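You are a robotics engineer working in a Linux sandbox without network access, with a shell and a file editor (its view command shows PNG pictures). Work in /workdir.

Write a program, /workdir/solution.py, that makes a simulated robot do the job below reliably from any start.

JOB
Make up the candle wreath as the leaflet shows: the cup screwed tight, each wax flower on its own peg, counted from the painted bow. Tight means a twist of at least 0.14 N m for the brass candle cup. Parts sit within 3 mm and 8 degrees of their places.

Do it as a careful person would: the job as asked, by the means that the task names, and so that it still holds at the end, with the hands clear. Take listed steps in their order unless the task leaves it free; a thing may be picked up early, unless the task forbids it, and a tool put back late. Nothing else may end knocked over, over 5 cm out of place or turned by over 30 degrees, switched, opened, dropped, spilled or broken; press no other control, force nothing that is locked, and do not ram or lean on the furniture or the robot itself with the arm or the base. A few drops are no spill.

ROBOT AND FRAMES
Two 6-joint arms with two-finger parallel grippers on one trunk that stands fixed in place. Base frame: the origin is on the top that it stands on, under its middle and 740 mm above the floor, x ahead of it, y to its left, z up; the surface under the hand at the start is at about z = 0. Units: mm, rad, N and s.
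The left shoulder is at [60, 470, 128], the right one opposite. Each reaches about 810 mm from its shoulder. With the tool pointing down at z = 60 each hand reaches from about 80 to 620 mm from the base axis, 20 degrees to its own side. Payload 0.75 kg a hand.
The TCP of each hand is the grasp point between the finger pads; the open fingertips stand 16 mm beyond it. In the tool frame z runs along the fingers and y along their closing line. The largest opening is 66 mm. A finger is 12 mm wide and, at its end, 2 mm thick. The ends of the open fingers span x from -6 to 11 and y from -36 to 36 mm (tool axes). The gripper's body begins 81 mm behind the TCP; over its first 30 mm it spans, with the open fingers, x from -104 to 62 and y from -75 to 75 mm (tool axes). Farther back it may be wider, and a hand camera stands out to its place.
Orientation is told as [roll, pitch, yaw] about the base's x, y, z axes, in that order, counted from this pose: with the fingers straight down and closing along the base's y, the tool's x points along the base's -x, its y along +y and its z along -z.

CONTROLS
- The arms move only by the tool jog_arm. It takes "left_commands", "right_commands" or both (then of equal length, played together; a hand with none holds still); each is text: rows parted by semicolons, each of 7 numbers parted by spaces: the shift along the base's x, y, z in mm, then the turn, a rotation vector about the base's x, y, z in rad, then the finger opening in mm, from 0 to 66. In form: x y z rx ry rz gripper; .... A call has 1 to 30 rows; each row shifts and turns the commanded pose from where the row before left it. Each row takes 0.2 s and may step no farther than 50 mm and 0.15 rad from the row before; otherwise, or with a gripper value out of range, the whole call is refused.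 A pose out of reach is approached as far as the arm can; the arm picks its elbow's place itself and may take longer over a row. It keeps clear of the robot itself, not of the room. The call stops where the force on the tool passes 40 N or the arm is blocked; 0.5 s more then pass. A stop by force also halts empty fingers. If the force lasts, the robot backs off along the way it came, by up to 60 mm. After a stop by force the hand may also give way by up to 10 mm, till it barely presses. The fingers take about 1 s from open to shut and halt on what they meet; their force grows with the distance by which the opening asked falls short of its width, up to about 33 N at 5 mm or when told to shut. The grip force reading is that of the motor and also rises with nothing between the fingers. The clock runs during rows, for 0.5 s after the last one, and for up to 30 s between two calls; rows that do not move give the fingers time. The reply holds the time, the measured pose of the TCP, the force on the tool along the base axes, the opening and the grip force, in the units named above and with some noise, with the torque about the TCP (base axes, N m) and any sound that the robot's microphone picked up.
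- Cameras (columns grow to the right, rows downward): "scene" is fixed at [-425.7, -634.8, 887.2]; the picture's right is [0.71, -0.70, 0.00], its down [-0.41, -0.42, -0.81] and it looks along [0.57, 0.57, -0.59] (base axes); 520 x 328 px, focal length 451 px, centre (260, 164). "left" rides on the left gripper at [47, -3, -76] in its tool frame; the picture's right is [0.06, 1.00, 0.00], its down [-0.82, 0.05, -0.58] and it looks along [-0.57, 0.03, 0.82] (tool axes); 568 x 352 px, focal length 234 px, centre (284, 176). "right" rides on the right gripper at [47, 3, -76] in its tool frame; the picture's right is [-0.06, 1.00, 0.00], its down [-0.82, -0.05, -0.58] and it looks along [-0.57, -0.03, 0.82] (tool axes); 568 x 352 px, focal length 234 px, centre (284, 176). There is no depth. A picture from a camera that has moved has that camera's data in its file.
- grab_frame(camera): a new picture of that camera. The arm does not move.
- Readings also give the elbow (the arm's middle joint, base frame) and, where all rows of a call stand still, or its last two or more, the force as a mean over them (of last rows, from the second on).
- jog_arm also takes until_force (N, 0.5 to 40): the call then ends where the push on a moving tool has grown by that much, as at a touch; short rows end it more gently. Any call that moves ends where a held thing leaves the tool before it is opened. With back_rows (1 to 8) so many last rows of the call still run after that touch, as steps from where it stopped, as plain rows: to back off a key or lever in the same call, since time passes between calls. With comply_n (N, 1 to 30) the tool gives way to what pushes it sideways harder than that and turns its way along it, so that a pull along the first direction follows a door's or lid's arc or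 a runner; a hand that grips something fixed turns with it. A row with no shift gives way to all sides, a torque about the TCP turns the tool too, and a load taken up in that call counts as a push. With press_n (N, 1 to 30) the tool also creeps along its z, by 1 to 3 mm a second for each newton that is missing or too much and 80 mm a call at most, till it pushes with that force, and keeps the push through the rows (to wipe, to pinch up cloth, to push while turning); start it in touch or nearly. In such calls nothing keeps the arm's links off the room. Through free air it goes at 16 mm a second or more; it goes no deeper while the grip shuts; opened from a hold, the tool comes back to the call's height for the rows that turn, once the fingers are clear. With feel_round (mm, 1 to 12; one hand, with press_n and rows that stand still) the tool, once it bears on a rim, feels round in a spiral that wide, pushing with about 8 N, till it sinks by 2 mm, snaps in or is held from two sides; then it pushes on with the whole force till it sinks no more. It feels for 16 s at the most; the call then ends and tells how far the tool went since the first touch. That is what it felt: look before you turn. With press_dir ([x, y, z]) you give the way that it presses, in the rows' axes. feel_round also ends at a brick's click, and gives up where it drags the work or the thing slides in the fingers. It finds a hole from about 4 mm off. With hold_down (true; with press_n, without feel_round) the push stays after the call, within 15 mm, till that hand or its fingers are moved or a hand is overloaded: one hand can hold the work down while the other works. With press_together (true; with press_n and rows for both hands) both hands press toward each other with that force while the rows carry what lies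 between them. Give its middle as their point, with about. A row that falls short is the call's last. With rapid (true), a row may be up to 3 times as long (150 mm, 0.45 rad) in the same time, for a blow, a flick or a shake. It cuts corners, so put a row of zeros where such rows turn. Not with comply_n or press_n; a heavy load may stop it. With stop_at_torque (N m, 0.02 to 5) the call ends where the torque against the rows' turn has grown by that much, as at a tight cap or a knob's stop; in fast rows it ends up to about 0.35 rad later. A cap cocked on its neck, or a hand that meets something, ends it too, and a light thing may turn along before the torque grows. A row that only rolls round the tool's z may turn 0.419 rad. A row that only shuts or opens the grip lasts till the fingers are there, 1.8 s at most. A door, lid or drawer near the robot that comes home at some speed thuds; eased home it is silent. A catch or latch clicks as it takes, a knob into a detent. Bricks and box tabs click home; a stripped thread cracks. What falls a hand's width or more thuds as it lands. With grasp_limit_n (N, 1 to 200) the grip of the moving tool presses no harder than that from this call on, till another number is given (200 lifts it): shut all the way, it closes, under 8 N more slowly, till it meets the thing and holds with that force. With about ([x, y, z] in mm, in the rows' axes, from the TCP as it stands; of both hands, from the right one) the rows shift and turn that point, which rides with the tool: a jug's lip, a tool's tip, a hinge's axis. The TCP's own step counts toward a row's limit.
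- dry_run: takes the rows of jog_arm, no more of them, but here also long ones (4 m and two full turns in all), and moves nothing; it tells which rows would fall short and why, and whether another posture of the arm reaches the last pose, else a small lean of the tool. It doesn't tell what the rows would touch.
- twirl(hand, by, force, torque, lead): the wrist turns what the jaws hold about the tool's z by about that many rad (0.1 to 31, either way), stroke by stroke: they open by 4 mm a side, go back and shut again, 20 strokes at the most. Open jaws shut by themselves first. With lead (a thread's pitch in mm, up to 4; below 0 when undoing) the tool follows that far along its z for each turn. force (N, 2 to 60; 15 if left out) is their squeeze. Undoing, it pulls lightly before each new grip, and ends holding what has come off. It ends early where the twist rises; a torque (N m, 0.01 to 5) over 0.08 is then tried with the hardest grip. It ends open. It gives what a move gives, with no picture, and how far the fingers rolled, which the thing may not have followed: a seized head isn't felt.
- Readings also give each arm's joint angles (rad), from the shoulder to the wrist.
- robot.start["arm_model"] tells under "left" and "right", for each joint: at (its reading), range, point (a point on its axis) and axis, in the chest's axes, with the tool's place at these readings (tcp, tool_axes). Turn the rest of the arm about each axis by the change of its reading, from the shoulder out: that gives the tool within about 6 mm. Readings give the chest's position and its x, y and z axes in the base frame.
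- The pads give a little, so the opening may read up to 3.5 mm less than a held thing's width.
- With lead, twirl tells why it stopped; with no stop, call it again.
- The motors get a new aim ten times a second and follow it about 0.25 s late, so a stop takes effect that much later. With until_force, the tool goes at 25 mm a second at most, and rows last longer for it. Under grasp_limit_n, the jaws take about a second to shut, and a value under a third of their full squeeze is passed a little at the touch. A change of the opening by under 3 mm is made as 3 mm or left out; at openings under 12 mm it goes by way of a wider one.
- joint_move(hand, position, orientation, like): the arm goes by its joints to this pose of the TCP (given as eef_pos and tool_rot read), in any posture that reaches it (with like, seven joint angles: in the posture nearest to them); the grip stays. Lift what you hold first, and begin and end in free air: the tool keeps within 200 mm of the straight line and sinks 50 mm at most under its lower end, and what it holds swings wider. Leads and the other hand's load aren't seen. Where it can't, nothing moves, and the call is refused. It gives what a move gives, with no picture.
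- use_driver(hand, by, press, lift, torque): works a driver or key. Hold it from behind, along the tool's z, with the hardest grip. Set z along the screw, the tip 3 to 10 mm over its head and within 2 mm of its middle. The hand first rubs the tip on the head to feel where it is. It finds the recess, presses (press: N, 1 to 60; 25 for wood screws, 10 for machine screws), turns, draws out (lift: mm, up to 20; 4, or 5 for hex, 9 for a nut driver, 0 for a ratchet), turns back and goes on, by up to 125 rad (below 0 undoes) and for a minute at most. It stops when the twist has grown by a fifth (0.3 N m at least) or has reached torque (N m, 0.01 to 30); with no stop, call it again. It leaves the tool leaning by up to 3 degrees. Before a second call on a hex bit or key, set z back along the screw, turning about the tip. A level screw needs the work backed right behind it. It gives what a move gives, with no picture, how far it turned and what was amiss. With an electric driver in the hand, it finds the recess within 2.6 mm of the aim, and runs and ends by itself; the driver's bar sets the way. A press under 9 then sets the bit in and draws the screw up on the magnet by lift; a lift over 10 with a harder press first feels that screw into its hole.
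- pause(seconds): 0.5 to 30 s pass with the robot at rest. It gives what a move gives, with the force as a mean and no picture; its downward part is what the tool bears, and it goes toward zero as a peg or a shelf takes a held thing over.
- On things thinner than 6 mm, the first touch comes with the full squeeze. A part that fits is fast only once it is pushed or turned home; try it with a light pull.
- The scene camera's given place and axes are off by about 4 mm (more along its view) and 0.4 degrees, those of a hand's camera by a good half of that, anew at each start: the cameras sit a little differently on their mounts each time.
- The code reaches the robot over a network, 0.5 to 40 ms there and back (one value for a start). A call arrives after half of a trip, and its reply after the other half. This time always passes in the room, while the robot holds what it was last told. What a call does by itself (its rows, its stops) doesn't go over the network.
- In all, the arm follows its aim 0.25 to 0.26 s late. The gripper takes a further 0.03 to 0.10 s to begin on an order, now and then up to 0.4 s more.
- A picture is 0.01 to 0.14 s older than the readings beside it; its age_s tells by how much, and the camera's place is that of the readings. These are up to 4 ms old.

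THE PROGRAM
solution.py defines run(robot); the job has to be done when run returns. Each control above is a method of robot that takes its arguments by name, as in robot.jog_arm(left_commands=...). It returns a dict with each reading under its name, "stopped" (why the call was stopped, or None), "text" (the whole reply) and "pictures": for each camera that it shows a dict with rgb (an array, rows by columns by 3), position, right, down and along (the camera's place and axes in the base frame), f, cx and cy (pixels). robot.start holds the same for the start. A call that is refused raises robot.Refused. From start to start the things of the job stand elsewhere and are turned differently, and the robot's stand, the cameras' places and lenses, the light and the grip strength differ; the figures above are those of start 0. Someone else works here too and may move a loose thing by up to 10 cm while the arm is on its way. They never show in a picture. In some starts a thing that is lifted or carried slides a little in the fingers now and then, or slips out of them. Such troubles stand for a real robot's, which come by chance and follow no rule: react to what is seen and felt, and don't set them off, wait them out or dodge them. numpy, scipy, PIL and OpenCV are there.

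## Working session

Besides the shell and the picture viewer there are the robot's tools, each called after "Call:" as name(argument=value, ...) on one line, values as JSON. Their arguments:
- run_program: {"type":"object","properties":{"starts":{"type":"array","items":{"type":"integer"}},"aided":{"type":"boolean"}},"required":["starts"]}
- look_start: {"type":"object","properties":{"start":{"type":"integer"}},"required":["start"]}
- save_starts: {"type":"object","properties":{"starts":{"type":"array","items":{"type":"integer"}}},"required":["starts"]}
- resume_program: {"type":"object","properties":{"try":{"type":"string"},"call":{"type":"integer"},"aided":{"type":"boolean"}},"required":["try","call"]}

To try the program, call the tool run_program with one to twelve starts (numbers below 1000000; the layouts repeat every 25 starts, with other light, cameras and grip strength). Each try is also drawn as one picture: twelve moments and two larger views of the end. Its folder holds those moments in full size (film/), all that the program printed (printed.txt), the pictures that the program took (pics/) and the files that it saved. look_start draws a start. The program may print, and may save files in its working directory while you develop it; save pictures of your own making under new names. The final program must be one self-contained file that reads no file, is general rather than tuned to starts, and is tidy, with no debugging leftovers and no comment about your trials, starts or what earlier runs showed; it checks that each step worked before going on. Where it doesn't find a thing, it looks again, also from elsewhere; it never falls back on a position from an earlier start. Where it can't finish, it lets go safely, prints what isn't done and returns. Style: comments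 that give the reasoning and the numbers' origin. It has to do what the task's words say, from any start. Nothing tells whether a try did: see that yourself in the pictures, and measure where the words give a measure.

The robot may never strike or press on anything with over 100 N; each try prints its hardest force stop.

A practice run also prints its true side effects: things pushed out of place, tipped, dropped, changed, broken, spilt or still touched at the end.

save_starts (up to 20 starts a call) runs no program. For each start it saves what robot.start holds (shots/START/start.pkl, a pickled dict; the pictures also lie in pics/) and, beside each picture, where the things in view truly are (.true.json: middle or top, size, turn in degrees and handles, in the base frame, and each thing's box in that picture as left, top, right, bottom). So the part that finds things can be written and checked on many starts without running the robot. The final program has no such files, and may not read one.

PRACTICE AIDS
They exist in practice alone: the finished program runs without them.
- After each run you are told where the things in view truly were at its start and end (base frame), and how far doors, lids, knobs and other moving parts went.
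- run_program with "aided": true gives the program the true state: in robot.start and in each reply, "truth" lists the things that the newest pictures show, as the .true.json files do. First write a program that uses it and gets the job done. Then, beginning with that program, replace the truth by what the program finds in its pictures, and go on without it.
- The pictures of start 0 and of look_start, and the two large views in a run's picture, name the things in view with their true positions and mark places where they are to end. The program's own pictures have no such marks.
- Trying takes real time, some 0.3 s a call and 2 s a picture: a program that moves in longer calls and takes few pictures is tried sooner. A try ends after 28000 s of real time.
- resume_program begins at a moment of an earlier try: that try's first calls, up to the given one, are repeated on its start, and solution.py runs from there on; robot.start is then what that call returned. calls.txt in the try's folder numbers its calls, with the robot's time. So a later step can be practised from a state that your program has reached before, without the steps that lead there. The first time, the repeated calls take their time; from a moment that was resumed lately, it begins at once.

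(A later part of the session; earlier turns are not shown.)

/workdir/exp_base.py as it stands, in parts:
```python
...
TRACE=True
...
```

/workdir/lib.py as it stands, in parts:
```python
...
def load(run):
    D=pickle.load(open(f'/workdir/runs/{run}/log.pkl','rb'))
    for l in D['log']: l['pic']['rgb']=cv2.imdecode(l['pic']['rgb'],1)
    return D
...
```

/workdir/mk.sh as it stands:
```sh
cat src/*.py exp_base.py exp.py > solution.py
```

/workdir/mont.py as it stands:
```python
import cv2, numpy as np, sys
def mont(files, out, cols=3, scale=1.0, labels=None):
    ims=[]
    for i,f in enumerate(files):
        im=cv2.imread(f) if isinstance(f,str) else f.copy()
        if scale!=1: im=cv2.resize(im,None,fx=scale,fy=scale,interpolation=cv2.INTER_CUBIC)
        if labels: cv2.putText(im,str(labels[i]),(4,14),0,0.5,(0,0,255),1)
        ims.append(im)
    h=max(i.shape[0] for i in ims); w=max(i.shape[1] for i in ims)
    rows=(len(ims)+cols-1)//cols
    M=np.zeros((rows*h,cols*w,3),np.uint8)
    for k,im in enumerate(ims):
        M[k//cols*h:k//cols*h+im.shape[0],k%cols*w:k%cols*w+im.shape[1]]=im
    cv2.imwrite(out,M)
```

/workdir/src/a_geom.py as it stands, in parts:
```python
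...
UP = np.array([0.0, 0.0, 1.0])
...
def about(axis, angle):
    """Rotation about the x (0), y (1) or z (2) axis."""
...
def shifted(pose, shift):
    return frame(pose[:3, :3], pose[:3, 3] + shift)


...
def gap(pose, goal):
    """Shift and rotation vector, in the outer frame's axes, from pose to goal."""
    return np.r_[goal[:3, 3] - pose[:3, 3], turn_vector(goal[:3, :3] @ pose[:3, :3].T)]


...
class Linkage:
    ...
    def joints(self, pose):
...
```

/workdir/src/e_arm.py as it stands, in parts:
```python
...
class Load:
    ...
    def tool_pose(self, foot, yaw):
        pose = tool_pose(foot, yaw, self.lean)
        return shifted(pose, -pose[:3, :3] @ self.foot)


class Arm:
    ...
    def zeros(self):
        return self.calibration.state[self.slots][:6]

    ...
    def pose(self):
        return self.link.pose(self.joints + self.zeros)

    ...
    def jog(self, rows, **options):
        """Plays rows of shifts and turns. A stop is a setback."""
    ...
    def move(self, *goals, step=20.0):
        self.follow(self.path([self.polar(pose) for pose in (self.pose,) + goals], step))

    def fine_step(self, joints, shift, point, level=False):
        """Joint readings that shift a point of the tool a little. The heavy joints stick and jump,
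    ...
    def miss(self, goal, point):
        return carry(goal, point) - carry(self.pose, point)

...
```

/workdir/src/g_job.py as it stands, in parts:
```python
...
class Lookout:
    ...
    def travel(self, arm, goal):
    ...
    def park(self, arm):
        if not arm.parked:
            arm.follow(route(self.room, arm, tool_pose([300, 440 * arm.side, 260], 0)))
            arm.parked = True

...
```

```bash
cd /workdir && grep -n "PLAN" runs/020_start1/log.txt | head -3; awk '/PLAN cup/,/PLAN rose/' runs/020_start1/log.txt | grep -v "^      d" | cut -c1-200 | head -150
```

```text
40:  58   99.0 v17 PLAN cup on the stud right 0.00 1.94 direct
243: 345  409.6 v91 PLAN rose on peg 1 left 0.00 0.00 direct
280: 390  457.6 v101 PLAN succulent on peg 2 left 0.00 0.00 direct
  58   99.0 v17 PLAN cup on the stud right 0.00 1.94 direct
  61  103.2 v18 above 0.00 [1.07 0.91 0.  ] 1.20
  64  105.7 v19 above 0.00 [ 0.15 -0.81  0.  ] 1.20
  72  112.7 v20 beside [-0.75  0.25  0.  ] 0.90 dz -0.70
  75  115.5 v21 held [ 1.28 -0.71 20.6 ] 0.93 43.70
          truth: off seat [  71. -183.] foot z 0.0 (est -0.7) tilt 0 board [ 272.     52.   -188.01] F [-0.5, -1.9, 4.8]
  80  123.7 v23 board [-1.  0.  0.] 0.88 0.38
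  80  123.7 v23 seat [-0.06 -0.23  0.  ]
  83  126.2 v24 board [8. 2. 0.] 0.78 0.34
  83  126.2 v24 seat [0.09 0.19 0.  ]
  86  129.1 v24 hover [-0.33  0.17 17.7 ]
          truth: off seat [2. 1.] foot z 42.0 (est 41.5) tilt 2 board [ 272.     52.   -188.01] F [0.4, -0.9, 1.2]
      press 1.5 4 dq [  0   1  10   0 -15   0] got [ 0.3  0.7 -3.6] z 37.9 F [1 3 2]
      press 1.5 4 dq [ 0  1  0  1 -7  0] got [ 0.7  1.3 -0.3] z 34.5 F [1 1 3]
      press 2 8 dq [  0  -2  12   2 -20   1] got [ 0.3  1.6 -2.7] z 27.8 F [-2 -5  2]
      press 2 8 dq [0 0 0 0 0 0] got [0. 0. 0.] z 27.8 F [-2 -4  3]
 103  145.7 v25 down 3.82 [0.65 1.55 3.82]
          truth: off seat [3. 2.] foot z 28.0 (est 27.8) tilt 3 board [ 272.     52.   -188.01] F [-1.3, -5.2, 2.0]
 106  149.5 v26 stroke 0 0 p [281.75  50.04  48.33] q6 -1.29 F [1.5, 0.7, 3.5] M [0.05, -0.14, 0.04] w 43.70 33.40
          truth cup [277.0, 50.0, 42.0] yaw 106.0 tilt 3 z 27.0 board [272.0, 52.0, 15.0] yaw -98.0 tilt 0 z 0.0
 109  153.4 v27 stroke 0 1 p [279.96  50.66  48.23] q6 0.01 F [0.8, -0.2, 3.4] M [-0.13, 0.11, -0.01] w 43.70 32.50
          truth cup [272.0, 50.0, 42.0] yaw 32.0 tilt 2 z 28.0 board [272.0, 52.0, 15.0] yaw -98.0 tilt 0 z 0.0
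 112  156.8 v28 stroke 0 2 p [282.16  49.64  43.32] q6 1.31 F [4.1, 7.3, 12.3] M [-0.32, -0.02, 0.07] w 43.50 32.50
          truth cup [272.0, 52.0, 37.0] yaw -43.0 tilt 0 z 24.0 board [272.0, 52.0, 15.0] yaw -98.0 tilt 0 z 0.0
 115  160.3 v29 stroke 0 3 p [278.04  49.2   42.61] q6 2.60 F [-3.8, -8.4, 4.5] M [0.2, -0.39, 0.05] w 43.50 32.70
          truth cup [270.0, 54.0, 37.0] yaw -116.0 tilt 0 z 24.0 board [270.0, 54.0, 15.0] yaw -100.0 tilt 0 z 0.0
 122  172.1 v31 regrip [275.37  52.46  23.2 ] 0.93
 128  177.7 v31 shut p [275.97  51.32  46.84] q6 -2.59 F [4.2, 11.6, -0.3] M [-0.27, 0.03, -0.02] w 45.10 33.00
          truth cup [269.0, 54.0, 37.0] yaw -115.0 tilt 0 z 24.0 board [269.0, 54.0, 15.0] yaw -100.0 tilt 0 z 0.0
 131  182.4 v32 stroke 1 0 p [275.99  52.23  46.37] q6 -1.30 F [-6.1, -13.5, 0.5] M [0.34, -0.25, 0.04] w 44.90 31.80
          truth cup [270.0, 54.0, 37.0] yaw 172.0 tilt 0 z 24.0 board [269.0, 54.0, 15.0] yaw -100.0 tilt 0 z 0.0
 134  185.8 v33 stroke 1 1 p [277.3   53.32  44.49] q6 0.00 F [1.3, 3.5, 11.3] M [-0.34, -0.23, 0.03] w 44.20 29.70
          truth cup [270.0, 54.0, 37.0] yaw 102.0 tilt 0 z 24.0 board [270.0, 54.0, 15.0] yaw -100.0 tilt 0 z 0.0
 137  189.4 v34 stroke 1 2 p [278.69  51.9   43.88] q6 1.30 F [-2.9, -8.8, 5.4] M [0.15, -0.12, 0.07] w 44.20 29.80
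          truth cup [270.0, 54.0, 36.0] yaw 28.0 tilt 0 z 23.0 board [270.0, 54.0, 15.0] yaw -100.0 tilt 0 z 0.0
 140  192.8 v35 stroke 1 3 p [274.71  53.95  42.68] q6 2.60 F [-1.0, -0.1, 11.2] M [-0.13, -0.17, 0.08] w 43.50 27.40
          truth cup [267.0, 58.0, 36.0] yaw -46.0 tilt 0 z 23.0 board [267.0, 58.0, 15.0] yaw -103.0 tilt 0 z 0.0
 147  204.6 v37 regrip [274.75  57.34  22.4 ] 0.92
 156  212.8 v37 shut p [275.1   56.82  44.53] q6 -2.57 F [-0.7, -2.0, 1.8] M [-0.02, -0.14, 0.02] w 44.90 32.50
          truth cup [269.0, 60.0, 36.0] yaw -46.0 tilt 0 z 23.0 board [269.0, 60.0, 15.0] yaw -102.0 tilt 0 z 0.0
 159  217.8 v38 stroke 2 0 p [275.62  57.91  43.34] q6 -1.27 F [-3.5, -8.1, 5.4] M [0.22, 0.0, 0.05] w 43.70 29.20
          truth cup [269.0, 59.0, 36.0] yaw -118.0 tilt 0 z 23.0 board [269.0, 59.0, 15.0] yaw -102.0 tilt 0 z 0.0
 162  221.3 v39 stroke 2 1 p [276.42  58.2   43.14] q6 0.02 F [-4.1, -8.6, 4.7] M [0.09, -0.52, 0.04] w 43.70 28.50
          truth cup [269.0, 59.0, 36.0] yaw 168.0 tilt 0 z 23.0 board [269.0, 59.0, 15.0] yaw -102.0 tilt 0 z 0.0
 165  224.7 v40 stroke 2 2 p [276.62  57.6   42.54] q6 1.33 F [-1.5, -2.7, 4.5] M [0.58, 0.0, 0.04] w 43.50 28.70
          truth cup [269.0, 59.0, 36.0] yaw 94.0 tilt 0 z 23.0 board [269.0, 59.0, 15.0] yaw -102.0 tilt 0 z 0.0
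 168  228.4 v41 stroke 2 3 p [276.31  57.21  41.94] q6 2.63 F [2.7, 6.0, 12.9] M [-0.26, 0.25, 0.07] w 43.50 28.80
          truth cup [269.0, 60.0, 35.0] yaw 19.0 tilt 0 z 22.0 board [269.0, 60.0, 15.0] yaw -102.0 tilt 0 z 0.0
 175  240.4 v43 regrip [275.5   59.09  21.6 ] 0.92
 180  245.3 v43 shut p [275.62  58.41  44.45] q6 -2.60 F [3.6, 8.9, 0.0] M [-0.11, -0.07, 0.02] w 45.10 32.10
          truth cup [269.0, 61.0, 35.0] yaw 20.0 tilt 0 z 22.0 board [269.0, 61.0, 15.0] yaw -102.0 tilt 0 z 0.0
 183  248.8 v44 stroke 3 0 p [276.15  60.11  44.08] q6 -1.30 F [3.4, 10.1, 7.9] M [-0.23, 0.03, 0.04] w 45.10 33.00
          truth cup [270.0, 61.0, 35.0] yaw -54.0 tilt 0 z 22.0 board [270.0, 61.0, 15.0] yaw -110.0 tilt 0 z 0.0
 186  252.2 v45 stroke 3 1 p [277.66  60.4   43.19] q6 -0.01 F [3.0, 6.3, 4.8] M [-0.14, -0.13, 0.05] w 45.10 32.80
          truth cup [270.0, 61.0, 35.0] yaw -128.0 tilt 0 z 22.0 board [270.0, 61.0, 15.0] yaw -110.0 tilt 0 z 0.0
 189  255.7 v46 stroke 3 2 p [278.55  59.39  42.39] q6 1.30 F [4.5, 8.4, 10.7] M [-0.6, 0.0, 0.04] w 44.40 30.20
          truth cup [270.0, 61.0, 35.0] yaw 158.0 tilt 0 z 22.0 board [270.0, 61.0, 15.0] yaw -110.0 tilt 0 z 0.0
 192  259.1 v47 stroke 3 3 p [276.06  60.82  41.39] q6 2.59 F [1.3, 3.8, 4.3] M [-0.16, -0.29, 0.07] w 43.70 28.70
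          truth cup [269.0, 64.0, 35.0] yaw 84.0 tilt 0 z 22.0 board [269.0, 64.0, 15.0] yaw -112.0 tilt 0 z 0.0
 199  270.9 v49 regrip [274.5   61.59  20.8 ] 0.92
 208  278.7 v49 shut p [275.68  62.52  41.39] q6 -2.59 F [-4.7, -12.4, 0.3] M [0.04, -0.3, -0.03] w 43.90 33.50
          truth cup [269.0, 65.0, 35.0] yaw 85.0 tilt 0 z 22.0 board [268.0, 65.0, 15.0] yaw -112.0 tilt 0 z 0.0
 211  283.4 v50 stroke 4 0 p [275.68  62.53  40.7 ] q6 -1.30 F [-6.5, -13.6, 0.8] M [0.52, -0.21, 0.06] w 43.90 33.50
          truth cup [268.0, 65.0, 34.0] yaw 11.0 tilt 0 z 21.0 board [268.0, 65.0, 15.0] yaw -112.0 tilt 0 z 0.0
 214  286.9 v51 stroke 4 1 p [275.19  63.54  39.7 ] q6 -0.00 F [-3.5, -8.3, 2.2] M [0.09, -0.44, 0.05] w 43.90 32.70
          truth cup [268.0, 66.0, 34.0] yaw -63.0 tilt 0 z 21.0 board [268.0, 66.0, 15.0] yaw -113.0 tilt 0 z 0.0
 217  290.5 v52 stroke 4 2 p [275.1   63.94  38.41] q6 1.30 F [-2.5, -4.5, 9.5] M [0.05, -0.2, 0.05] w 43.20 30.60
          truth cup [268.0, 66.0, 34.0] yaw -138.0 tilt 0 z 21.0 board [268.0, 66.0, 15.0] yaw -113.0 tilt 0 z 0.0
 220  293.9 v53 stroke 4 3 p [275.2   64.05  37.11] q6 2.60 F [-2.4, -4.4, 10.6] M [-0.02, -0.03, 0.03] w 42.80 28.50
          truth cup [268.0, 66.0, 34.0] yaw 148.0 tilt 0 z 21.0 board [268.0, 66.0, 15.0] yaw -113.0 tilt 0 z 0.0
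 227  305.7 v55 regrip [276.62  66.34  20.  ] 0.93
 238  316.3 v55 shut p [277.78  65.27  46.47] q6 -2.60 F [5.0, 12.7, 3.2] M [-0.43, -0.03, -0.01] w 45.10 32.60
          truth cup [272.0, 68.0, 34.0] yaw -168.0 tilt 0 z 21.0 board [272.0, 68.0, 15.0] yaw -111.0 tilt 0 z 0.0
 241  321.0 v56 stroke 5 0 p [277.7   66.68  45.8 ] q6 -1.31 F [-4.7, -12.3, 0.3] M [0.2, -0.29, 0.07] w 45.10 32.20
          truth cup [272.0, 68.0, 34.0] yaw 117.0 tilt 0 z 21.0 board [272.0, 68.0, 15.0] yaw -111.0 tilt 0 z 0.0
 244  324.4 v57 stroke 5 1 p [279.92  68.06  45.22] q6 -0.01 F [-1.9, -5.2, 2.3] M [-0.06, -0.2, 0.02] w 44.60 31.10
          truth cup [272.0, 68.0, 33.0] yaw 38.0 tilt 0 z 20.0 board [272.0, 68.0, 15.0] yaw -111.0 tilt 0 z 0.0
   # 247 jog_arm 327.9 stopped in row 9 (right hand): the torque grew by the amount asked; the commanded pose is now the measured one ['stopped in row 9 (right hand): the torque grew by the amount ask
 247  327.9 v58 stroke 5 2 p [281.71  66.04  43.61] q6 1.11 F [-1.0, 0.0, -0.2] M [-0.13, 0.05, -0.18] w 44.60 30.80
          truth cup [272.0, 68.0, 33.0] yaw -26.0 tilt 0 z 20.0 board [272.0, 68.0, 15.0] yaw -111.0 tilt 0 z 0.0
 250  330.4 v59 tighten 0 p [282.32  66.34  42.22] q6 1.10 F [0.5, 1.4, 13.9] M [-0.29, 0.17, -0.05] w 44.60 31.20
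          truth cup [272.0, 68.0, 33.0] yaw -26.0 tilt 0 z 20.0 board [272.0, 68.0, 15.0] yaw -111.0 tilt 0 z 0.0
 253  332.8 v60 tighten 1 p [282.32  66.25  41.73] q6 1.10 F [-0.4, 0.8, 16.9] M [-0.61, 0.13, 0.1] w 44.20 29.70
          truth cup [272.0, 68.0, 33.0] yaw -26.0 tilt 0 z 20.0 board [272.0, 68.0, 15.0] yaw -111.0 tilt 0 z 0.0
 256  335.3 v61 tighten 2 p [282.32  66.25  41.63] q6 1.10 F [-1.9, -7.1, 16.0] M [-0.62, 0.08, 0.21] w 44.20 29.60
          truth cup [272.0, 68.0, 33.0] yaw -26.0 tilt 0 z 20.0 board [272.0, 68.0, 15.0] yaw -111.0 tilt 0 z 0.0
 259  337.8 v62 tighten 3 p [282.42  66.25  41.53] q6 1.12 F [-1.8, -5.2, 17.0] M [-0.61, 0.14, 0.18] w 44.20 29.50
          truth cup [272.0, 68.0, 33.0] yaw -27.0 tilt 0 z 20.0 board [272.0, 68.0, 15.0] yaw -111.0 tilt 0 z 0.0
 262  340.2 v63 tighten 4 p [282.62  66.34  41.23] q6 1.13 F [0.2, -1.5, 15.7] M [-0.62, 0.13, 0.21] w 44.20 29.80
          truth cup [272.0, 68.0, 33.0] yaw -27.0 tilt 0 z 20.0 board [272.0, 68.0, 15.0] yaw -111.0 tilt 0 z 0.0
 265  342.7 v64 tighten 5 p [282.53  66.45  41.24] q6 1.14 F [0.1, -1.0, 17.1] M [-0.6, 0.11, 0.24] w 44.20 29.30
          truth cup [272.0, 68.0, 33.0] yaw -28.0 tilt 0 z 20.0 board [272.0, 68.0, 15.0] yaw -111.0 tilt 0 z 0.0
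 268  345.1 v65 tighten 6 p [282.53  66.45  41.24] q6 1.16 F [-3.6, -9.8, 16.5] M [-0.5, 0.01, 0.26] w 44.20 29.50
          truth cup [272.0, 68.0, 33.0] yaw -29.0 tilt 0 z 20.0 board [272.0, 68.0, 15.0] yaw -111.0 tilt 0 z 0.0
 271  347.6 v66 tighten 7 p [282.63  66.54  41.13] q6 1.17 F [-5.0, -14.2, 16.1] M [-0.31, -0.05, 0.23] w 44.20 29.60
          truth cup [272.0, 68.0, 33.0] yaw -29.0 tilt 0 z 20.0 board [272.0, 68.0, 15.0] yaw -111.0 tilt 0 z 0.0
 274  350.1 v67 tighten 8 p [282.73  66.54  41.03] q6 1.19 F [-4.9, -15.2, 16.9] M [-0.34, 0.03, 0.26] w 44.20 29.80
          truth cup [272.0, 68.0, 33.0] yaw -31.0 tilt 0 z 20.0 board [272.0, 68.0, 15.0] yaw -111.0 tilt 0 z 0.0
 277  352.5 v68 tighten 9 p [282.82  66.54  40.83] q6 1.21 F [-2.6, -6.9, 16.1] M [-0.4, 0.22, 0.25] w 44.20 29.30
          truth cup [272.0, 68.0, 33.0] yaw -31.0 tilt 0 z 20.0 board [272.0, 68.0, 15.0] yaw -111.0 tilt 0 z 0.0
 280  355.0 v69 tighten 10 p [282.92  66.54  40.83] q6 1.22 F [-5.1, -14.4, 15.7] M [-0.31, 0.02, 0.28] w 44.20 29.50
          truth cup [272.0, 68.0, 33.0] yaw -32.0 tilt 0 z 20.0 board [272.0, 68.0, 15.0] yaw -111.0 tilt 0 z 0.0
 283  357.4 v70 tighten 11 p [282.92  66.54  40.73] q6 1.23 F [-6.8, -17.7, 16.2] M [-0.17, -0.03, 0.33] w 44.20 29.80
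          truth cup [272.0, 69.0, 33.0] yaw -32.0 tilt 0 z 20.0 board [272.0, 69.0, 15.0] yaw -111.0 tilt 0 z 0.0
 286  359.9 v71 tighten 12 p [283.32  66.54  39.83] q6 1.25 F [-1.5, -6.7, 15.9] M [-0.41, 0.16, 0.34] w 44.20 29.50
          truth cup [272.0, 69.0, 33.0] yaw -33.0 tilt 0 z 20.0 board [272.0, 69.0, 15.0] yaw -111.0 tilt 0 z 0.0
 289  362.3 v72 tighten 13 p [283.32  66.54  39.82] q6 1.26 F [-3.5, -12.3, 16.8] M [-0.31, 0.03, 0.3] w 44.20 29.50
          truth cup [272.0, 69.0, 33.0] yaw -33.0 tilt 0 z 20.0 board [272.0, 69.0, 15.0] yaw -111.0 tilt 0 z 0.0
 292  364.8 v73 tighten 14 p [283.83  66.53  38.63] q6 1.28 F [-3.5, -11.7, 12.7] M [0.14, -0.09, 0.32] w 42.80 31.90
          truth cup [272.0, 69.0, 33.0] yaw -34.0 tilt 0 z 20.0 board [272.0, 69.0, 15.0] yaw -111.0 tilt 0 z 0.0
 295  367.2 v74 tighten 15 p [283.93  66.53  38.53] q6 1.29 F [-3.3, -9.2, 15.1] M [-0.08, -0.02, 0.35] w 42.80 33.10
          truth cup [272.0, 69.0, 33.0] yaw -34.0 tilt 0 z 20.0 board [272.0, 69.0, 15.0] yaw -111.0 tilt 0 z 0.0
 298  369.7 v75 tighten 16 p [283.93  66.53  38.53] q6 1.30 F [-1.7, -8.4, 16.9] M [-0.25, 0.1, 0.36] w 42.80 32.40
          truth cup [272.0, 69.0, 33.0] yaw -35.0 tilt 0 z 20.0 board [272.0, 69.0, 15.0] yaw -111.0 tilt 0 z 0.0
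 301  372.1 v76 tighten 17 p [283.93  66.53  38.53] q6 1.31 F [-3.1, -9.6, 16.0] M [-0.24, 0.06, 0.4] w 42.80 32.60
          truth cup [272.0, 69.0, 33.0] yaw -36.0 tilt 0 z 20.0 board [272.0, 69.0, 15.0] yaw -111.0 tilt 0 z 0.0
 304  374.6 v77 tighten 18 p [283.93  66.53  38.53] q6 1.33 F [-3.6, -10.4, 15.0] M [-0.29, 0.06, 0.44] w 42.80 32.70
          truth cup [272.0, 69.0, 33.0] yaw -37.0 tilt 0 z 20.0 board [272.0, 69.0, 15.0] yaw -111.0 tilt 0 z 0.0
 307  377.1 v78 tighten 19 p [284.02  66.53  38.53] q6 1.34 F [-2.6, -8.4, 16.3] M [-0.34, 0.1, 0.49] w 42.80 31.90
          truth cup [272.0, 69.0, 33.0] yaw -37.0 tilt 0 z 20.0 board [272.0, 69.0, 15.0] yaw -111.0 tilt 0 z 0.0
 310  379.5 v79 tighten 20 p [284.03  66.53  38.53] q6 1.35 F [-2.2, -9.5, 17.0] M [-0.43, 0.13, 0.46] w 42.80 31.90
          truth cup [272.0, 69.0, 33.0] yaw -38.0 tilt 0 z 20.0 board [272.0, 69.0, 15.0] yaw -111.0 tilt 0 z 0.0
 313  382.0 v80 tighten 21 p [284.03  66.63  38.53] q6 1.36 F [-2.7, -10.7, 14.1] M [-0.36, 0.07, 0.5] w 42.80 32.40
          truth cup [272.0, 69.0, 33.0] yaw -38.0 tilt 0 z 20.0 board [272.0, 69.0, 15.0] yaw -111.0 tilt 0 z 0.0
 316  384.4 v81 tighten 22 p [284.03  66.53  38.53] q6 1.37 F [-2.4, -9.2, 16.9] M [-0.48, 0.21, 0.58] w 42.80 33.00
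          truth cup [272.0, 69.0, 33.0] yaw -39.0 tilt 0 z 20.0 board [272.0, 69.0, 15.0] yaw -111.0 tilt 0 z 0.0
 319  386.9 v82 tighten 23 p [284.02  66.53  38.52] q6 1.39 F [-3.3, -11.5, 15.6] M [-0.45, 0.12, 0.55] w 42.80 32.70
          truth cup [272.0, 69.0, 33.0] yaw -40.0 tilt 0 z 20.0 board [272.0, 69.0, 15.0] yaw -111.0 tilt 0 z 0.0
 322  389.3 v83 tighten 24 p [284.02  66.53  38.53] q6 1.40 F [-2.9, -11.1, 15.0] M [-0.43, 0.13, 0.53] w 42.80 31.80
          truth cup [272.0, 69.0, 33.0] yaw -41.0 tilt 0 z 20.0 board [272.0, 69.0, 15.0] yaw -111.0 tilt 0 z 0.0
 325  391.8 v84 tighten 25 p [284.12  66.53  38.53] q6 1.41 F [-2.8, -11.3, 16.6] M [-0.5, 0.25, 0.64] w 42.80 33.10
          truth cup [272.0, 69.0, 33.0] yaw -41.0 tilt 0 z 20.0 board [272.0, 69.0, 15.0] yaw -111.0 tilt 0 z 0.0
 328  394.2 v85 tighten 26 p [284.12  66.63  38.53] q6 1.41 F [-2.7, -12.7, 15.1] M [-0.37, 0.25, 0.81] w 42.80 32.40
          truth cup [272.0, 69.0, 33.0] yaw -41.0 tilt 0 z 20.0 board [272.0, 69.0, 15.0] yaw -111.0 tilt 0 z 0.0
 331  396.7 v86 tighten 27 p [284.12  66.63  38.52] q6 1.41 F [-0.2, -5.9, 16.4] M [-0.75, 0.15, 0.84] w 42.80 32.30
          truth cup [272.0, 69.0, 33.0] yaw -41.0 tilt 0 z 20.0 board [272.0, 69.0, 15.0] yaw -111.0 tilt 0 z 0.0
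 334  399.1 v87 tighten 28 p [284.22  66.63  38.52] q6 1.42 F [-1.9, -8.2, 15.9] M [-0.51, 0.19, 0.98] w 42.80 32.40
          truth cup [272.0, 69.0, 33.0] yaw -41.0 tilt 0 z 20.0 board [272.0, 69.0, 15.0] yaw -111.0 tilt 0 z 0.0
 337  401.6 v88 tighten 29 p [284.12  66.63  38.22] q6 1.43 F [-2.2, -8.2, 16.6] M [-0.47, 0.14, 1.04] w 43.00 32.90
          truth cup [272.0, 69.0, 33.0] yaw -41.0 tilt 0 z 20.0 board [272.0, 69.0, 15.0] yaw -111.0 tilt 0 z 0.0
 340  403.8 v89 open p [287.58  70.38  39.86] q6 1.54 F [0.7, -2.4, 11.6] M [-0.37, 0.16, 0.01] w 65.10 0.10
          truth cup [272.0, 69.0, 33.0] yaw -41.0 tilt 0 z 20.0 board [272.0, 69.0, 15.0] yaw -111.0 tilt 0 z 0.0
 345  409.6 v91 review [273.25  56.46 156.57] 0.83 1.00
 345  409.6 v91 PLAN rose on peg 1 left 0.00 0.00 direct
```

```bash
cd /workdir && awk '/PLAN rose on peg 1/,0' runs/020_start1/log.txt | grep -E "PLAN|held|hover|down|truth: off|placed|SETBACK|beside" | sed -E 's/^ *[0-9]+ +[0-9.]+ //; s/board \[.*//; s/ +/ /g' | awk '/PLAN/{printf "\n%s\n",$0;next}{printf "%s | ",$0}' | sed -E 's/v[0-9]+ //g; s/truth: off seat/T/g; s/foot z/z/g' | cut -c1-420
```

```text
PLAN rose on peg 1 left 0.00 0.00 direct
beside [-1. -0.5 0. ] 0.93 dz -1.37 | held [ 0.02 -0.02 21.22] 0.91 36.60 |  T [-20.64 239.7 ] z 0.0 (est -1.4) tilt 0  | hover [ 0.21 0.06 18.23] |  T [ 0.73 -0.46] z 38.0 (est 37.9) tilt 0  | down -0.33 [-0.23 -0.56 -0.33] |  T [ 0.73 -0.46] z 20.0 (est 19.7) tilt 1  | placed [ 0.5 -0.5 0. ] 0.94 | 
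PLAN succulent on peg 2 left 0.00 0.00 direct
beside [-0.5 0. 0. ] 0.93 dz -0.17 | held [ 0.75 0.14 20.81] 0.93 34.70 |  T [-104.06 85.17] z 0.0 (est -0.1) tilt 0  | hover [ 0.65 0.29 18.58] |  T [0.94 0.17] z 39.0 (est 38.5) tilt 1  | down -0.55 [ 0.15 0.33 -0.55] |  T [-0.06 0.17] z 20.0 (est 19.4) tilt 0  | placed [-0.38 0.5 0. ] 0.66 | 
PLAN peony on peg 3 right 0.00 0.22 direct
beside [-1.25 -0.12 0. ] 0.90 dz -2.68 | held [ 0.09 -0.29 22.55] 0.78 36.80 |  T [ 79.69 -340.95] z 1.0 (est -2.6) tilt 2  | hover [ 0.14 -0.23 21.98] |  T [-0.31 -0.95] z 46.0 (est 42.3) tilt 2  | down -4.10 [ 0.06 0.17 -4.1 ] |  T [-0.31 -0.95] z 20.0 (est 15.9) tilt 3  | placed [0.5 0.5 0. ] 0.93 | 
PLAN daisy on peg 4 left 0.00 0.36 direct
beside [-0.62 0.5 0. ] 0.91 dz -2.18 | held [-0.99 0.03 22.61] 0.89 38.20 |  T [ 47.45 231.29] z 0.0 (est -2.1) tilt 0  | SETBACK the arm doesn't come to rest where it should | hover [ 0.3 0.13 15.47] |  T [-216.55 80.29] z 16.0 (est 15.5) tilt 0  | down -0.99 [-0.39 0.38 -0.99] |  T [-216.55 80.29] z 0.0 (est -1.0) tilt 0  | 
PLAN daisy on peg 4 left 0.00 0.34 direct
beside [-1.12 1. 0. ] 0.90 dz -2.88 | held [ 3.04 1.18 21.82] 0.83 36.80 |  T [-216.55 81.29] z 1.0 (est -2.8) tilt 2  | hover [ 0.54 -0.06 15.02] |  T [-0.55 1.29] z 39.0 (est 34.9) tilt 2  | down -5.16 [ 0.67 -1.83 -5.16] |  T [ 0.45 -0.71] z 20.0 (est 14.8) tilt 2  | placed [0.38 0.25 0. ] 0.89 | 
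PLAN succulent on peg 5 left 0.00 0.23 direct
beside [-0.38 -0.25 0. ] 0.91 dz -0.71 | held [-0.78 -0.35 18.12] 0.88 33.40 |  T [ 3.95 280.14] z 1.0 (est -0.8) tilt 1  | hover [ 0.41 0.06 29.87] |  T [ 1.02 -0.37] z 52.0 (est 50.1) tilt 1  | down -2.13 [-1.02 0.55 -2.13] |  T [0.02 0.63] z 20.0 (est 17.9) tilt 1  | placed [-0.12 -0.75 0. ] 0.68 | 
PLAN rose on peg 6 right 0.00 3.04 relay
beside [-1.12 -0.12 0. ] 0.93 dz -1.67 | held [-0.85 -0.23 19.86] 0.87 35.00 |  T [ 66.73 -237.46] z 0.0 (est -1.7) tilt 1  | hover [-1.91 0.08 14.13] |  T [-76.27 -61.46] z 16.0 (est 14.0) tilt 2  | down -1.65 [-0.13 1.5 -1.65] |  T [-74.27 -60.46] z 0.0 (est -1.7) tilt 2  | 
PLAN rose on peg 6 left 0.00 0.04 direct
beside [-0.5 -0.5 0. ] 0.91 dz 0.93 | held [-0.86 0.58 17.64] 0.90 35.40 |  T [-73.27 -59.46] z 1.0 (est 0.6) tilt 0  | hover [-0.22 0.33 23.49] |  T [-0.64 0.7 ] z 44.0 (est 43.2) tilt 1  | down -1.34 [ 0.26 -0.27 -1.34] |  T [-0.64 -0.3 ] z 20.0 (est 18.7) tilt 0  | placed [0. 0. 0.] 0.93 | 
PLAN blossom on peg 7 left 0.00 0.00 direct
beside [-0.5 0. 0. ] 0.92 dz -0.11 | held [ 1.29 0.12 17.45] 0.90 35.40 |  T [-243.56 29.94] z 0.0 (est -0.1) tilt 0  | hover [-0.14 0.61 19.53] |  T [-0.56 -0.06] z 40.0 (est 39.5) tilt 0  | down 5.60 [ 0.42 -1.19 5.6 ] |  T [-0.56 -1.06] z 26.0 (est 25.4) tilt 0  | SETBACK the blossom didn't go down onto its seat | hover [ 0.41 -0.43 14.92] |  T [-223.56 -42.06] z 15.0 (est 14.7) tilt 0  | down -0.24 [ 0.55 -2.58 -
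PLAN blossom on peg 7 left 0.00 0.00 direct
beside [-0.88 -1.5 0. ] 0.91 dz 3.87 | held [-0.9 0.46 19.38] 0.90 36.80 |  T [-222.56 -45.06] z 1.0 (est 4.0) tilt 0  | hover [-0.04 0. 19.14] |  T [-0.56 -1.06] z 36.0 (est 38.9) tilt 2  | down 2.01 [-0.12 0.36 2.01] |  T [-0.56 -0.06] z 20.0 (est 22.0) tilt 1  | placed [0. 0. 0.] 0.93 | 
PLAN succulent on peg 8 right 0.00 3.00 relay
beside [-0.25 -0.5 0. ] 0.91 dz -1.08 | held [ 0.36 -0.13 18.61] 0.90 33.60 |  T [-186.06 -185.83] z 0.0 (est -1.1) tilt 0  | hover [-0.31 -0.1 14.8 ] |  T [-102.06 -22.83] z 16.0 (est 14.6) tilt 1  | down -1.31 [ 0.03 -1.41 -1.31] |  T [-102.06 -23.83] z 0.0 (est -1.3) tilt 1  | 
PLAN succulent on peg 8 left 0.00 0.00 direct
beside [-1. -0.5 0. ] 0.90 dz 0.86 | held [ 0.97 0.07 20.98] 0.91 34.50 |  T [-100.06 -24.83] z 1.0 (est 1.1) tilt 0  | hover [-0.12 0.23 26. ] |  T [-1.05 0.14] z 47.0 (est 45.7) tilt 1  | down -1.02 [ 0.11 -0.5 -1.02] |  T [-1.05 -0.86] z 20.0 (est 19.0) tilt 1  | placed [0.5 0. 0. ] 0.72 | 
PLAN peony on peg 9 left 0.00 0.16 direct
beside [-0.75 0.75 0. ] 0.94 dz -2.71 | held [-0.4 -0.22 18.81] 0.89 37.30 |  T [ 8.71 127.91] z 0.0 (est -2.7) tilt 0  | hover [ 0.3 0.03 22.85] |  T [-0.29 -0.09] z 45.0 (est 42.9) tilt 1  | down -2.47 [ 0.22 -0.45 -2.47] |  T [-0.29 -0.09] z 20.0 (est 17.5) tilt 1  | placed [0.5 1. 0. ] 0.94 | 
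PLAN drip ring on the cup left 0.00 0.00 direct
```

```bash
cd /workdir && awk '/PLAN succulent on peg 2/,/PLAN (peony|succulent) on peg 3/' runs/020_start1/log.txt | awk '/held/,0' | cut -c1-190 | tail -22; echo ....; grep -B14 "SETBACK" runs/020_start1/log.txt | cut -c1-190
```

```text
      d 1 asked [ 0  0  0 -3  0  0] short [ 0  0  0 -3  0  0] trail0 [ 2  6 -3 -1  3 -2] xyz asked [-0.7 -0.3 -0. ] got [-0.   0.  -0.1] F [-2  3  1]
 422  485.4 v108 hover [ 0.65  0.29 18.58]
          truth: off seat [0.94 0.17] foot z 39.0 (est 38.5) tilt 1 board [ 267.     59.   -201.01] F [-0.8, 2.5, 0.3]
      press 1.5 4 dq [ 0  1 -2  0 -2  0] got [ 0.3 -1.  -0.1] z 38.4 F [ 1 -1  2]
      d 1 asked [ 0  0  0 -3  4  0] short [ 0  1 -6 -2  7  0] trail0 [ 2  6 -3 -1  3 -2] xyz asked [-1.   0.6 -0. ] got [-0.7  0.8 -1.4] F [ 1 -3  2]
      press 1.5 4 dq [ 0  1  6  0 -9  0] got [ 0.1  0.1 -2.1] z 34.9 F [ 1 -2  3]
      d 1 asked [ 0  0  0 -2 -1  0] short [ 1 -6  0 -2 -1  1] trail0 [ 2  6 -6 -1  3 -2] xyz asked [-0.3 -0.3 -0. ] got [-0.3  0.2 -2.8] F [-2  5  1]
      d 1 asked [ 0  0  0 -1 -2  0] short [-1  0 -4  3  8 -3] trail0 [ 3  0 -6 -1 -3 -2] xyz asked [-0.  -0.6  0. ] got [-0.2 -1.3 -1. ] F [ 2 -3  2]
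      d 1 asked [0 0 0 2 3 0] short [ 0 -2  2  2  0  0] trail0 [ 2  1 -6  1  3 -2] xyz asked [ 0.2  0.7 -0. ] got [-0.   0.  -0.1] F [ 1 -2  2]
      d 1 asked [0 0 0 2 2 0] short [ 0  0  1  0 -7  2] trail0 [ 2 -1 -4  1  3 -2] xyz asked [ 0.2  0.7 -0. ] got [-0.2  1.9 -0.1] F [-1  2  1]
      d 1 asked [ 0  0  0  0 -6  0] short [ 0  0  0  0 -4  0] trail0 [ 3 -1 -3  1 -3 -1] xyz asked [ 0.5 -1.2  0. ] got [ 0.2 -0.4 -0.1] F [-1  2  0]
      d 1 asked [ 0  0  0  0 -4  0] short [ 0  0 -4  0 12  0] trail0 [ 2 -2 -3  1 -3 -1] xyz asked [ 0.2 -0.8  0. ] got [ 0.7 -2.2 -1. ] F [ 2 -5  1]
      d 1 asked [0 0 0 0 7 0] short [ 0  0 -1  2  6 -3] trail0 [ 3 -2 -6  1  3 -1] xyz asked [-0.4  1.4 -0. ] got [-0.3  0.2 -0.1] F [ 0 -2  0]
      d 1 asked [0 0 0 2 5 0] short [ 1 -1  1 -3  0  2] trail0 [ 2 -2 -6  1  3 -2] xyz asked [-0.1  1.2 -0. ] got [ 0.1  1.2 -0.2] F [ 2 -3  0]
      press 3 8 dq [  0   4  23   0 -33   2] got [-0.2  0.4 -8.4] z 21.0 F [ 1 -2  3]
      press 3 8 dq [ 0  2  3  0 -6  0] got [ 0.1 -0.1 -1.7] z 19.3 F [ 0 -1  6]
      press 3 8 dq [0 0 0 0 0 0] got [ 0.  -0.   0.1] z 19.4 F [0 0 6]
 438  502.5 v109 down -0.55 [ 0.15  0.33 -0.55]
          truth: off seat [-0.06  0.17] foot z 20.0 (est 19.4) tilt 0 board [ 267.     59.   -201.01] F [0.6, 0.0, 5.1]
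      d 4 asked [   2    8 -248  -10  240   -3] short [  1  -2 -33   2  12   2] trail0 [ 3 -3 -5 -1  2 -1] xyz asked [  5.1 -17.5  68. ] got [  2.4 -12.6  56.9] F [-3 11 -2]
 444  507.8 v111 placed [-0.38  0.5   0.  ] 0.66
 444  507.8 v111 PLAN peony on peg 3 right 0.00 0.22 direct
....
 542  608.9 v127 board [1. 0. 0.] 0.82 0.36
 542  608.9 v127 seat [0.45 1.88 0.  ]
      d 4 asked [  -6  -32  124   22 -118  -10] short [ -5 -26   5   5   0 -10] trail0 [-3 -9  6  1 -3 -2] xyz asked [  1.1   1.8 -19.7] got [  2.2   2.6 -32. ] F [ 3 -7  2]
 545  611.4 v128 board [ 4. -2.  0.] 0.83 0.23
 545  611.4 v128 seat [-0.49  0.23  0.  ]
      d 4 asked [ 62   2  44   5 -68  57] short [ -3 -13   6   0  -6   1] trail0 [-3 -9  6  1 -2 -2] xyz asked [ 32.5  12.4 -14.6] got [ 33.8  13.8 -19.4] F [ 1 -2  3]
      d 1 asked [ 0  0  0 -8 -3  0] short [ 1  0 -2  0  1  2] trail0 [ 0 -4  6  1 -3  2] xyz asked [-1.3 -1.4  0. ] got [-2.  -1.2 -0.9] F [-1  1  3]
      d 1 asked [ 0  0  0  2 -2  0] short [-1 -4  1  4 -2 -1] trail0 [ 0 -4  4 -1 -2  2] xyz asked [ 0.7 -0.2 -0. ] got [ 0.  -0.1 -1.8] F [-3  5  2]
      d 1 asked [ 0  0  0  2 -2  0] short [-1  0 -2 -2  1 -3] trail0 [ 0 -8  5  1 -3  2] xyz asked [ 0.6 -0.1 -0. ] got [ 1.4  0.5 -0.4] F [-4  8  0]
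      d 1 asked [ 0  0  0 -5 -1  0] short [ 0 -4  6 -2 -3  2] trail0 [-1 -8  3 -1 -2 -1] xyz asked [-0.8 -0.7  0. ] got [-0.2 -1.  -0.5] F [-5 10 -2]
      d 1 asked [ 0  0  0 -1  3  0] short [ 0  0  0 -1  3  0] trail0 [-1 -9  6 -1 -3  1] xyz asked [-0.5  0.4  0. ] got [-0.   0.  -0.1] F [ 2 -5  1]
      d 1 asked [ 0  0  0 -1  3  0] short [ 0  0 -2  2 -3 -2] trail0 [-1 -9  6 -1  3  1] xyz asked [-0.5  0.4  0. ] got [-1.3  1.3 -0.5] F [-4  5 -1]
      d 1 asked [ 0  0  0  1 -6  0] short [ 0 -1  2  1 -6  1] trail0 [-1 -9  4  0  0 -1] xyz asked [ 0.8 -1.  -0. ] got [ 0.2 -0.4  0. ] F [-5  8 -1]
      d 1 asked [ 0  0  0  1 -3  0] short [ 0  0  0  2 -1  0] trail0 [-1 -9  6  1 -3  0] xyz asked [ 0.6 -0.5 -0. ] got [ 0.  -0.4  0. ] F [-3  5  0]
 554  618.9 v128 SETBACK the arm doesn't come to rest where it should
--
      d 1 asked [ 0  0  0 -9  0  0] short [ 0 -1  1 -4 -2  0] trail0 [ 2 -5 -2 -1  0  2] xyz asked [-1.5 -1.  -0. ] got [-1.  -0.4 -0.2] F [-2  2  0]
      press 1.5 4 dq [ 0  2  2  0 -3  2] got [-0.   0.  -1.1] z 33.7 F [1 1 2]
      d 1 asked [ 0  0  0 -4 -1  0] short [ 0 -1 -2  3  7 -1] trail0 [ 1 -6 -2 -1 -2  2] xyz asked [-0.5 -0.6 -0. ] got [-0.4 -1.4 -1.1] F [0 1 2]
      d 1 asked [0 0 0 2 3 0] short [ 1 -1 -1  2  3  1] trail0 [ 1 -7 -4  1  3  1] xyz asked [-0.1  0.8 -0. ] got [-0.3  0.  -0.5] F [ 1 -2  2]
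      d 1 asked [0 0 0 3 2 0] short [0 0 0 3 0 2] trail0 [ 2 -8 -5  1  3  2] xyz asked [ 0.2  0.8 -0. ] got [-0.1  0.3 -0. ] F [-1  1  1]
      d 1 asked [0 0 0 3 1 0] short [ 0  0 -1  3  1  0] trail0 [ 2 -8 -4  1  3  2] xyz asked [ 0.4  0.4 -0. ] got [ 0.   0.1 -0.1] F [ 0 -2  0]
      d 1 asked [0 0 0 2 0 0] short [ 0  0 -1  3  1  0] trail0 [ 1 -8 -5  1  3  2] xyz asked [ 0.4  0.3 -0. ] got [-0.1  0.1 -0.1] F [-1  1 -1]
      d 1 asked [0 0 0 3 0 0] short [ 0  0  0 -7 -3  3] trail0 [ 1 -7 -5  1  3  2] xyz asked [0.5 0.2 0. ] got [ 1.1  1.8 -0.3] F [0 0 0]
      d 1 asked [ 0  0  0 -7 -4  0] short [ 1  0  1 -5 -4  3] trail0 [ 1 -8 -6 -1  0  2] xyz asked [-0.6 -1.6 -0. ] got [-0.3 -0.7  0.1] F [1 0 2]
      d 1 asked [ 0  0  0 -4 -2  0] short [ 0  0  0 -1 -2 -1] trail0 [ 2 -8 -5 -1 -3  2] xyz asked [-0.3 -0.9  0. ] got [-0.5 -0.4 -0. ] F [-1  1  2]
      press 3 8 dq [ -1   7  10   0 -29  -1] got [ 0.9 -1.9 -5.6] z 26.1 F [1 1 8]
      press 3 8 dq [ 0  1  0 -1  1  1] got [-0.2  0.2 -0.5] z 25.6 F [1 1 6]
 879  946.4 v178 down 5.60 [ 0.42 -1.19  5.6 ]
          truth: off seat [-0.56 -1.06] foot z 26.0 (est 25.4) tilt 0 board [ 267.     59.   -201.01] F [0.6, 0.4, 4.2]
 881  947.5 v179 SETBACK the blossom didn't go down onto its seat
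```

```bash
cd /workdir && cat > exp.py <<'EOF'
def experiment(x):
    global TRACE; TRACE=False
    x.extra=E=[]
    for a in x.arms: x.park(a)
    pt=np.array([0,0,20.])
    for a,r,yaw in ((x.arms[1],560,2.0),(x.arms[1],480,-1.0),(x.arms[0],350,0.5),(x.arms[0],500,0.0)):
        h=-a.side*1.0; p=a.link.shoulder*[1,1,0]+about(2,h)[:,0]*r+UP*150
        G=tool_pose(p,h+yaw); x.travel(a,shifted(G,UP*60))
        def rec(name,k,i): E.append((r,name,k,i,about(2,-h)@(-a.miss(G,pt)),a.joints.copy()))
        for name,f,n,gain in (('p2-6',2,6,.8),('p3-4',3,4,.8),('p2-6g0',2,6,0),('p5-3',5,3,.8),('d5',0,1,.8)):
            for k in range(4):
                a.move(shifted(G,UP*60+np.r_[np.random.randn(2)*20,0]),shifted(G,UP*35)); rec(name,k,0)
                for i in range(5):
                    m=a.miss(G,pt)*[1,1,0]*gain
                    if f:
                        q=a.fine_step(a.joints,m,pt,level=True)
                        row=gap(a.link.pose(a.joints),a.link.pose(q))
                        a.jog([row/2]*2+[np.zeros(6)]*(n-2),press_n=f,press_dir=[0,0,-1])
                    else:
                        q=a.link.joints(shifted(a.pose,-UP*6))-a.zeros
                        q=a.fine_step(q,m,pt,level=True)
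                        a.jog([gap(a.link.pose(a.joints),a.link.pose(q))])
                    rec(name,k,i+1)
EOF
sh mk.sh; cat > t24.py <<'EOF'
from lib import *
for run in sys.argv[1:]:
    E=pickle.load(open(f'runs/{run}/log.pkl','rb'))['extra']
    for r in dict.fromkeys(e[0] for e in E):
        for name in dict.fromkeys(e[1] for e in E):
            M=np.array([[e[4] for e in E if e[0]==r and e[1]==name and e[3]==i] for i in range(6)])
            rms=np.sqrt((M**2).mean(1))
            print(r,f'{name:7s} rad',rms[:,0].round(1),'tan',rms[:,1].round(1),'z',M[:,:,2].mean(1).round(0))
EOF
```

```text
(no output)
```

Call:
run_program(starts=[114], aided=true)

```text
start 114: the program ran to its end; ended at 722 s after 489 calls; force stops 0; side effects: none; picture: runs/021_start114/film.png
truly, at the start (base frame, mm): wreath board middle [268.0, 113.0, 15.0], turned 11.0 degrees; wreath rose middle [228.0, 425.0, 20.0], turned -167.0 degrees; wreath succulent middle [486.0, 35.0, 15.0], turned -167.0 degrees; wreath peony middle [180.0, -97.0, 16.0], turned -153.0 degrees; wreath daisy middle [405.0, 536.0, 10.0], turned 94.0 degrees; wreath succulent middle [571.0, 423.0, 15.0], turned -52.0 degrees; wreath rose middle [477.0, 142.0, 20.0], turned -16.0 degrees; wreath blossom middle [224.0, 347.0, 12.0], turned 60.0 degrees; wreath succulent middle [384.0, -99.0, 15.0], turned 73.0 degrees; wreath peony middle [477.0, 261.0, 16.0], turned -88.0 degrees; pillar candle middle [318.0, -148.0, 39.0], turned -104.0 degrees; china drip ring middle [409.0, 390.0, 6.0], turned -63.0 degrees; brass candle cup middle [475.0, -162.0, 13.0], turned -88.0 degrees; candle wreath leaflet middle [638.0, 153.0, 133.0], turned -93.0 degrees; tall upright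 middle [465.0, -437.0, 107.0], turned -90.0 degrees; short upright middle [415.0, -437.0, 65.0], turned -90.0 degrees
truly, at the end (base frame, mm): wreath board middle [268.0, 113.0, 15.0], turned 11.0 degrees; wreath rose middle [228.0, 425.0, 20.0], turned -167.0 degrees; wreath succulent middle [486.0, 35.0, 15.0], turned -167.0 degrees; wreath peony middle [180.0, -97.0, 16.0], turned -153.0 degrees; wreath daisy middle [405.0, 536.0, 10.0], turned 94.0 degrees; wreath succulent middle [571.0, 423.0, 15.0], turned -52.0 degrees; wreath rose middle [477.0, 142.0, 20.0], turned -16.0 degrees; wreath succulent middle [384.0, -99.0, 15.0], turned 73.0 degrees; wreath peony middle [477.0, 261.0, 16.0], turned -88.0 degrees; pillar candle middle [318.0, -148.0, 39.0], turned -104.0 degrees; china drip ring middle [409.0, 390.0, 6.0], turned -63.0 degrees; brass candle cup middle [475.0, -162.0, 13.0], turned -88.0 degrees; header sign middle [290.0, -450.0, 31.0], turned -90.0 degrees; tall upright middle [465.0, -437.0, 107.0], turned -90.0 degrees; short upright middle [415.0, -437.0, 65.0], turned -90.0 degrees; tall upright middle [465.0, -493.0, 107.0], turned -90.0 degrees
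```

```bash
cd /workdir && python3 t24.py 021_start114
```

```text
560 p2-6    rad [24.4  3.9  0.7  0.8  0.5  0.6] tan [2.2 1.1 0.2 0.3 0.3 0.6] z [ 45.  28.  14.   2.  -9. -18.]
560 p3-4    rad [24.2  3.1  0.6  0.8  0.5  0.5] tan [2.2 1.1 0.5 0.5 0.3 0.4] z [ 50.  32.  18.   9.  -1. -10.]
560 p2-6g0  rad [24.3 23.5 23.2 23.4 23.8 24.4] tan [0.7 0.7 0.5 0.7 0.7 0.8] z [55. 36. 21. 12.  2. -6.]
560 p5-3    rad [24.6  3.6  0.5  0.6  0.6  0.4] tan [1.3 0.6 0.7 0.4 0.5 0.7] z [54. 38. 25. 16.  6. -2.]
560 d5      rad [25.   4.4  0.9  0.3  0.4  0.4] tan [2.5 1.  1.  1.3 0.8 0.7] z [53. 42. 33. 24. 15. 10.]
480 p2-6    rad [1.1 0.6 0.6 0.2 0.5 0.4] tan [1.2 0.7 0.7 0.5 0.4 0.4] z [33. 25. 19. 11.  4. -3.]
480 p3-4    rad [1.3 1.7 0.4 0.4 0.3 0.2] tan [2.  0.6 0.7 0.6 0.3 0.3] z [29. 23. 15.  7.  1. -5.]
480 p2-6g0  rad [1.4 1.4 1.4 1.7 1.8 1.6] tan [1.9 1.9 1.8 1.6 1.7 1.7] z [30. 22. 15.  8.  0. -7.]
480 p5-3    rad [1.5 1.6 0.5 0.3 0.4 0.3] tan [1.2 0.6 0.3 0.4 0.3 0.2] z [ 29.  22.  14.   5.  -2. -10.]
480 d5      rad [1.8 2.3 1.3 0.6 0.7 0.5] tan [1.7 0.5 0.8 0.7 0.6 0.2] z [33. 28. 21. 17. 10.  5.]
350 p2-6    rad [1.8 0.5 0.5 0.4 0.4 0.2] tan [1.3 1.2 0.3 0.5 0.2 0.2] z [27. 23. 19. 14. 10.  6.]
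350 p3-4    rad [2.2 0.5 0.5 0.3 0.4 0.1] tan [1.5 0.6 0.5 0.5 0.3 0.3] z [25. 20. 15.  9.  5. -1.]
350 p2-6g0  rad [3.8 2.8 3.  2.9 3.1 2.9] tan [0.8 1.  1.  0.9 0.9 0.8] z [29. 25. 20. 15. 10.  5.]
350 p5-3    rad [3.2 1.  0.6 0.6 0.2 0.3] tan [1.2 0.7 0.3 0.3 0.1 0.2] z [27. 21. 16. 11.  5. -1.]
350 d5      rad [2.1 1.7 0.7 0.2 0.5 0.7] tan [0.9 0.9 0.5 0.4 0.4 0.6] z [27. 22. 17. 12.  7.  1.]
500 p2-6    rad [1.4 1.4 0.3 0.2 0.3 0.5] tan [2.5 0.9 0.6 0.4 0.7 0.8] z [32. 24. 17.  8.  1. -7.]
500 p3-4    rad [1.6 0.3 0.4 0.2 0.5 0.4] tan [2.6 1.1 0.8 0.6 0.8 0.4] z [32. 25. 17.  9.  2. -5.]
500 p2-6g0  rad [0.7 2.6 2.3 2.7 2.3 2.2] tan [0.5 0.5 0.4 0.4 0.4 0.4] z [36. 29. 19. 11.  2. -6.]
500 p5-3    rad [1.8 0.1 0.5 0.3 0.2 0.3] tan [1.5 0.9 0.6 0.6 0.3 0.3] z [31. 23. 14.  7. -1. -9.]
500 d5      rad [1.6 0.6 0.3 0.9 1.1 0.4] tan [1.5 1.1 1.  0.7 0.6 0.9] z [34. 28. 24. 16. 10.  5.]
```

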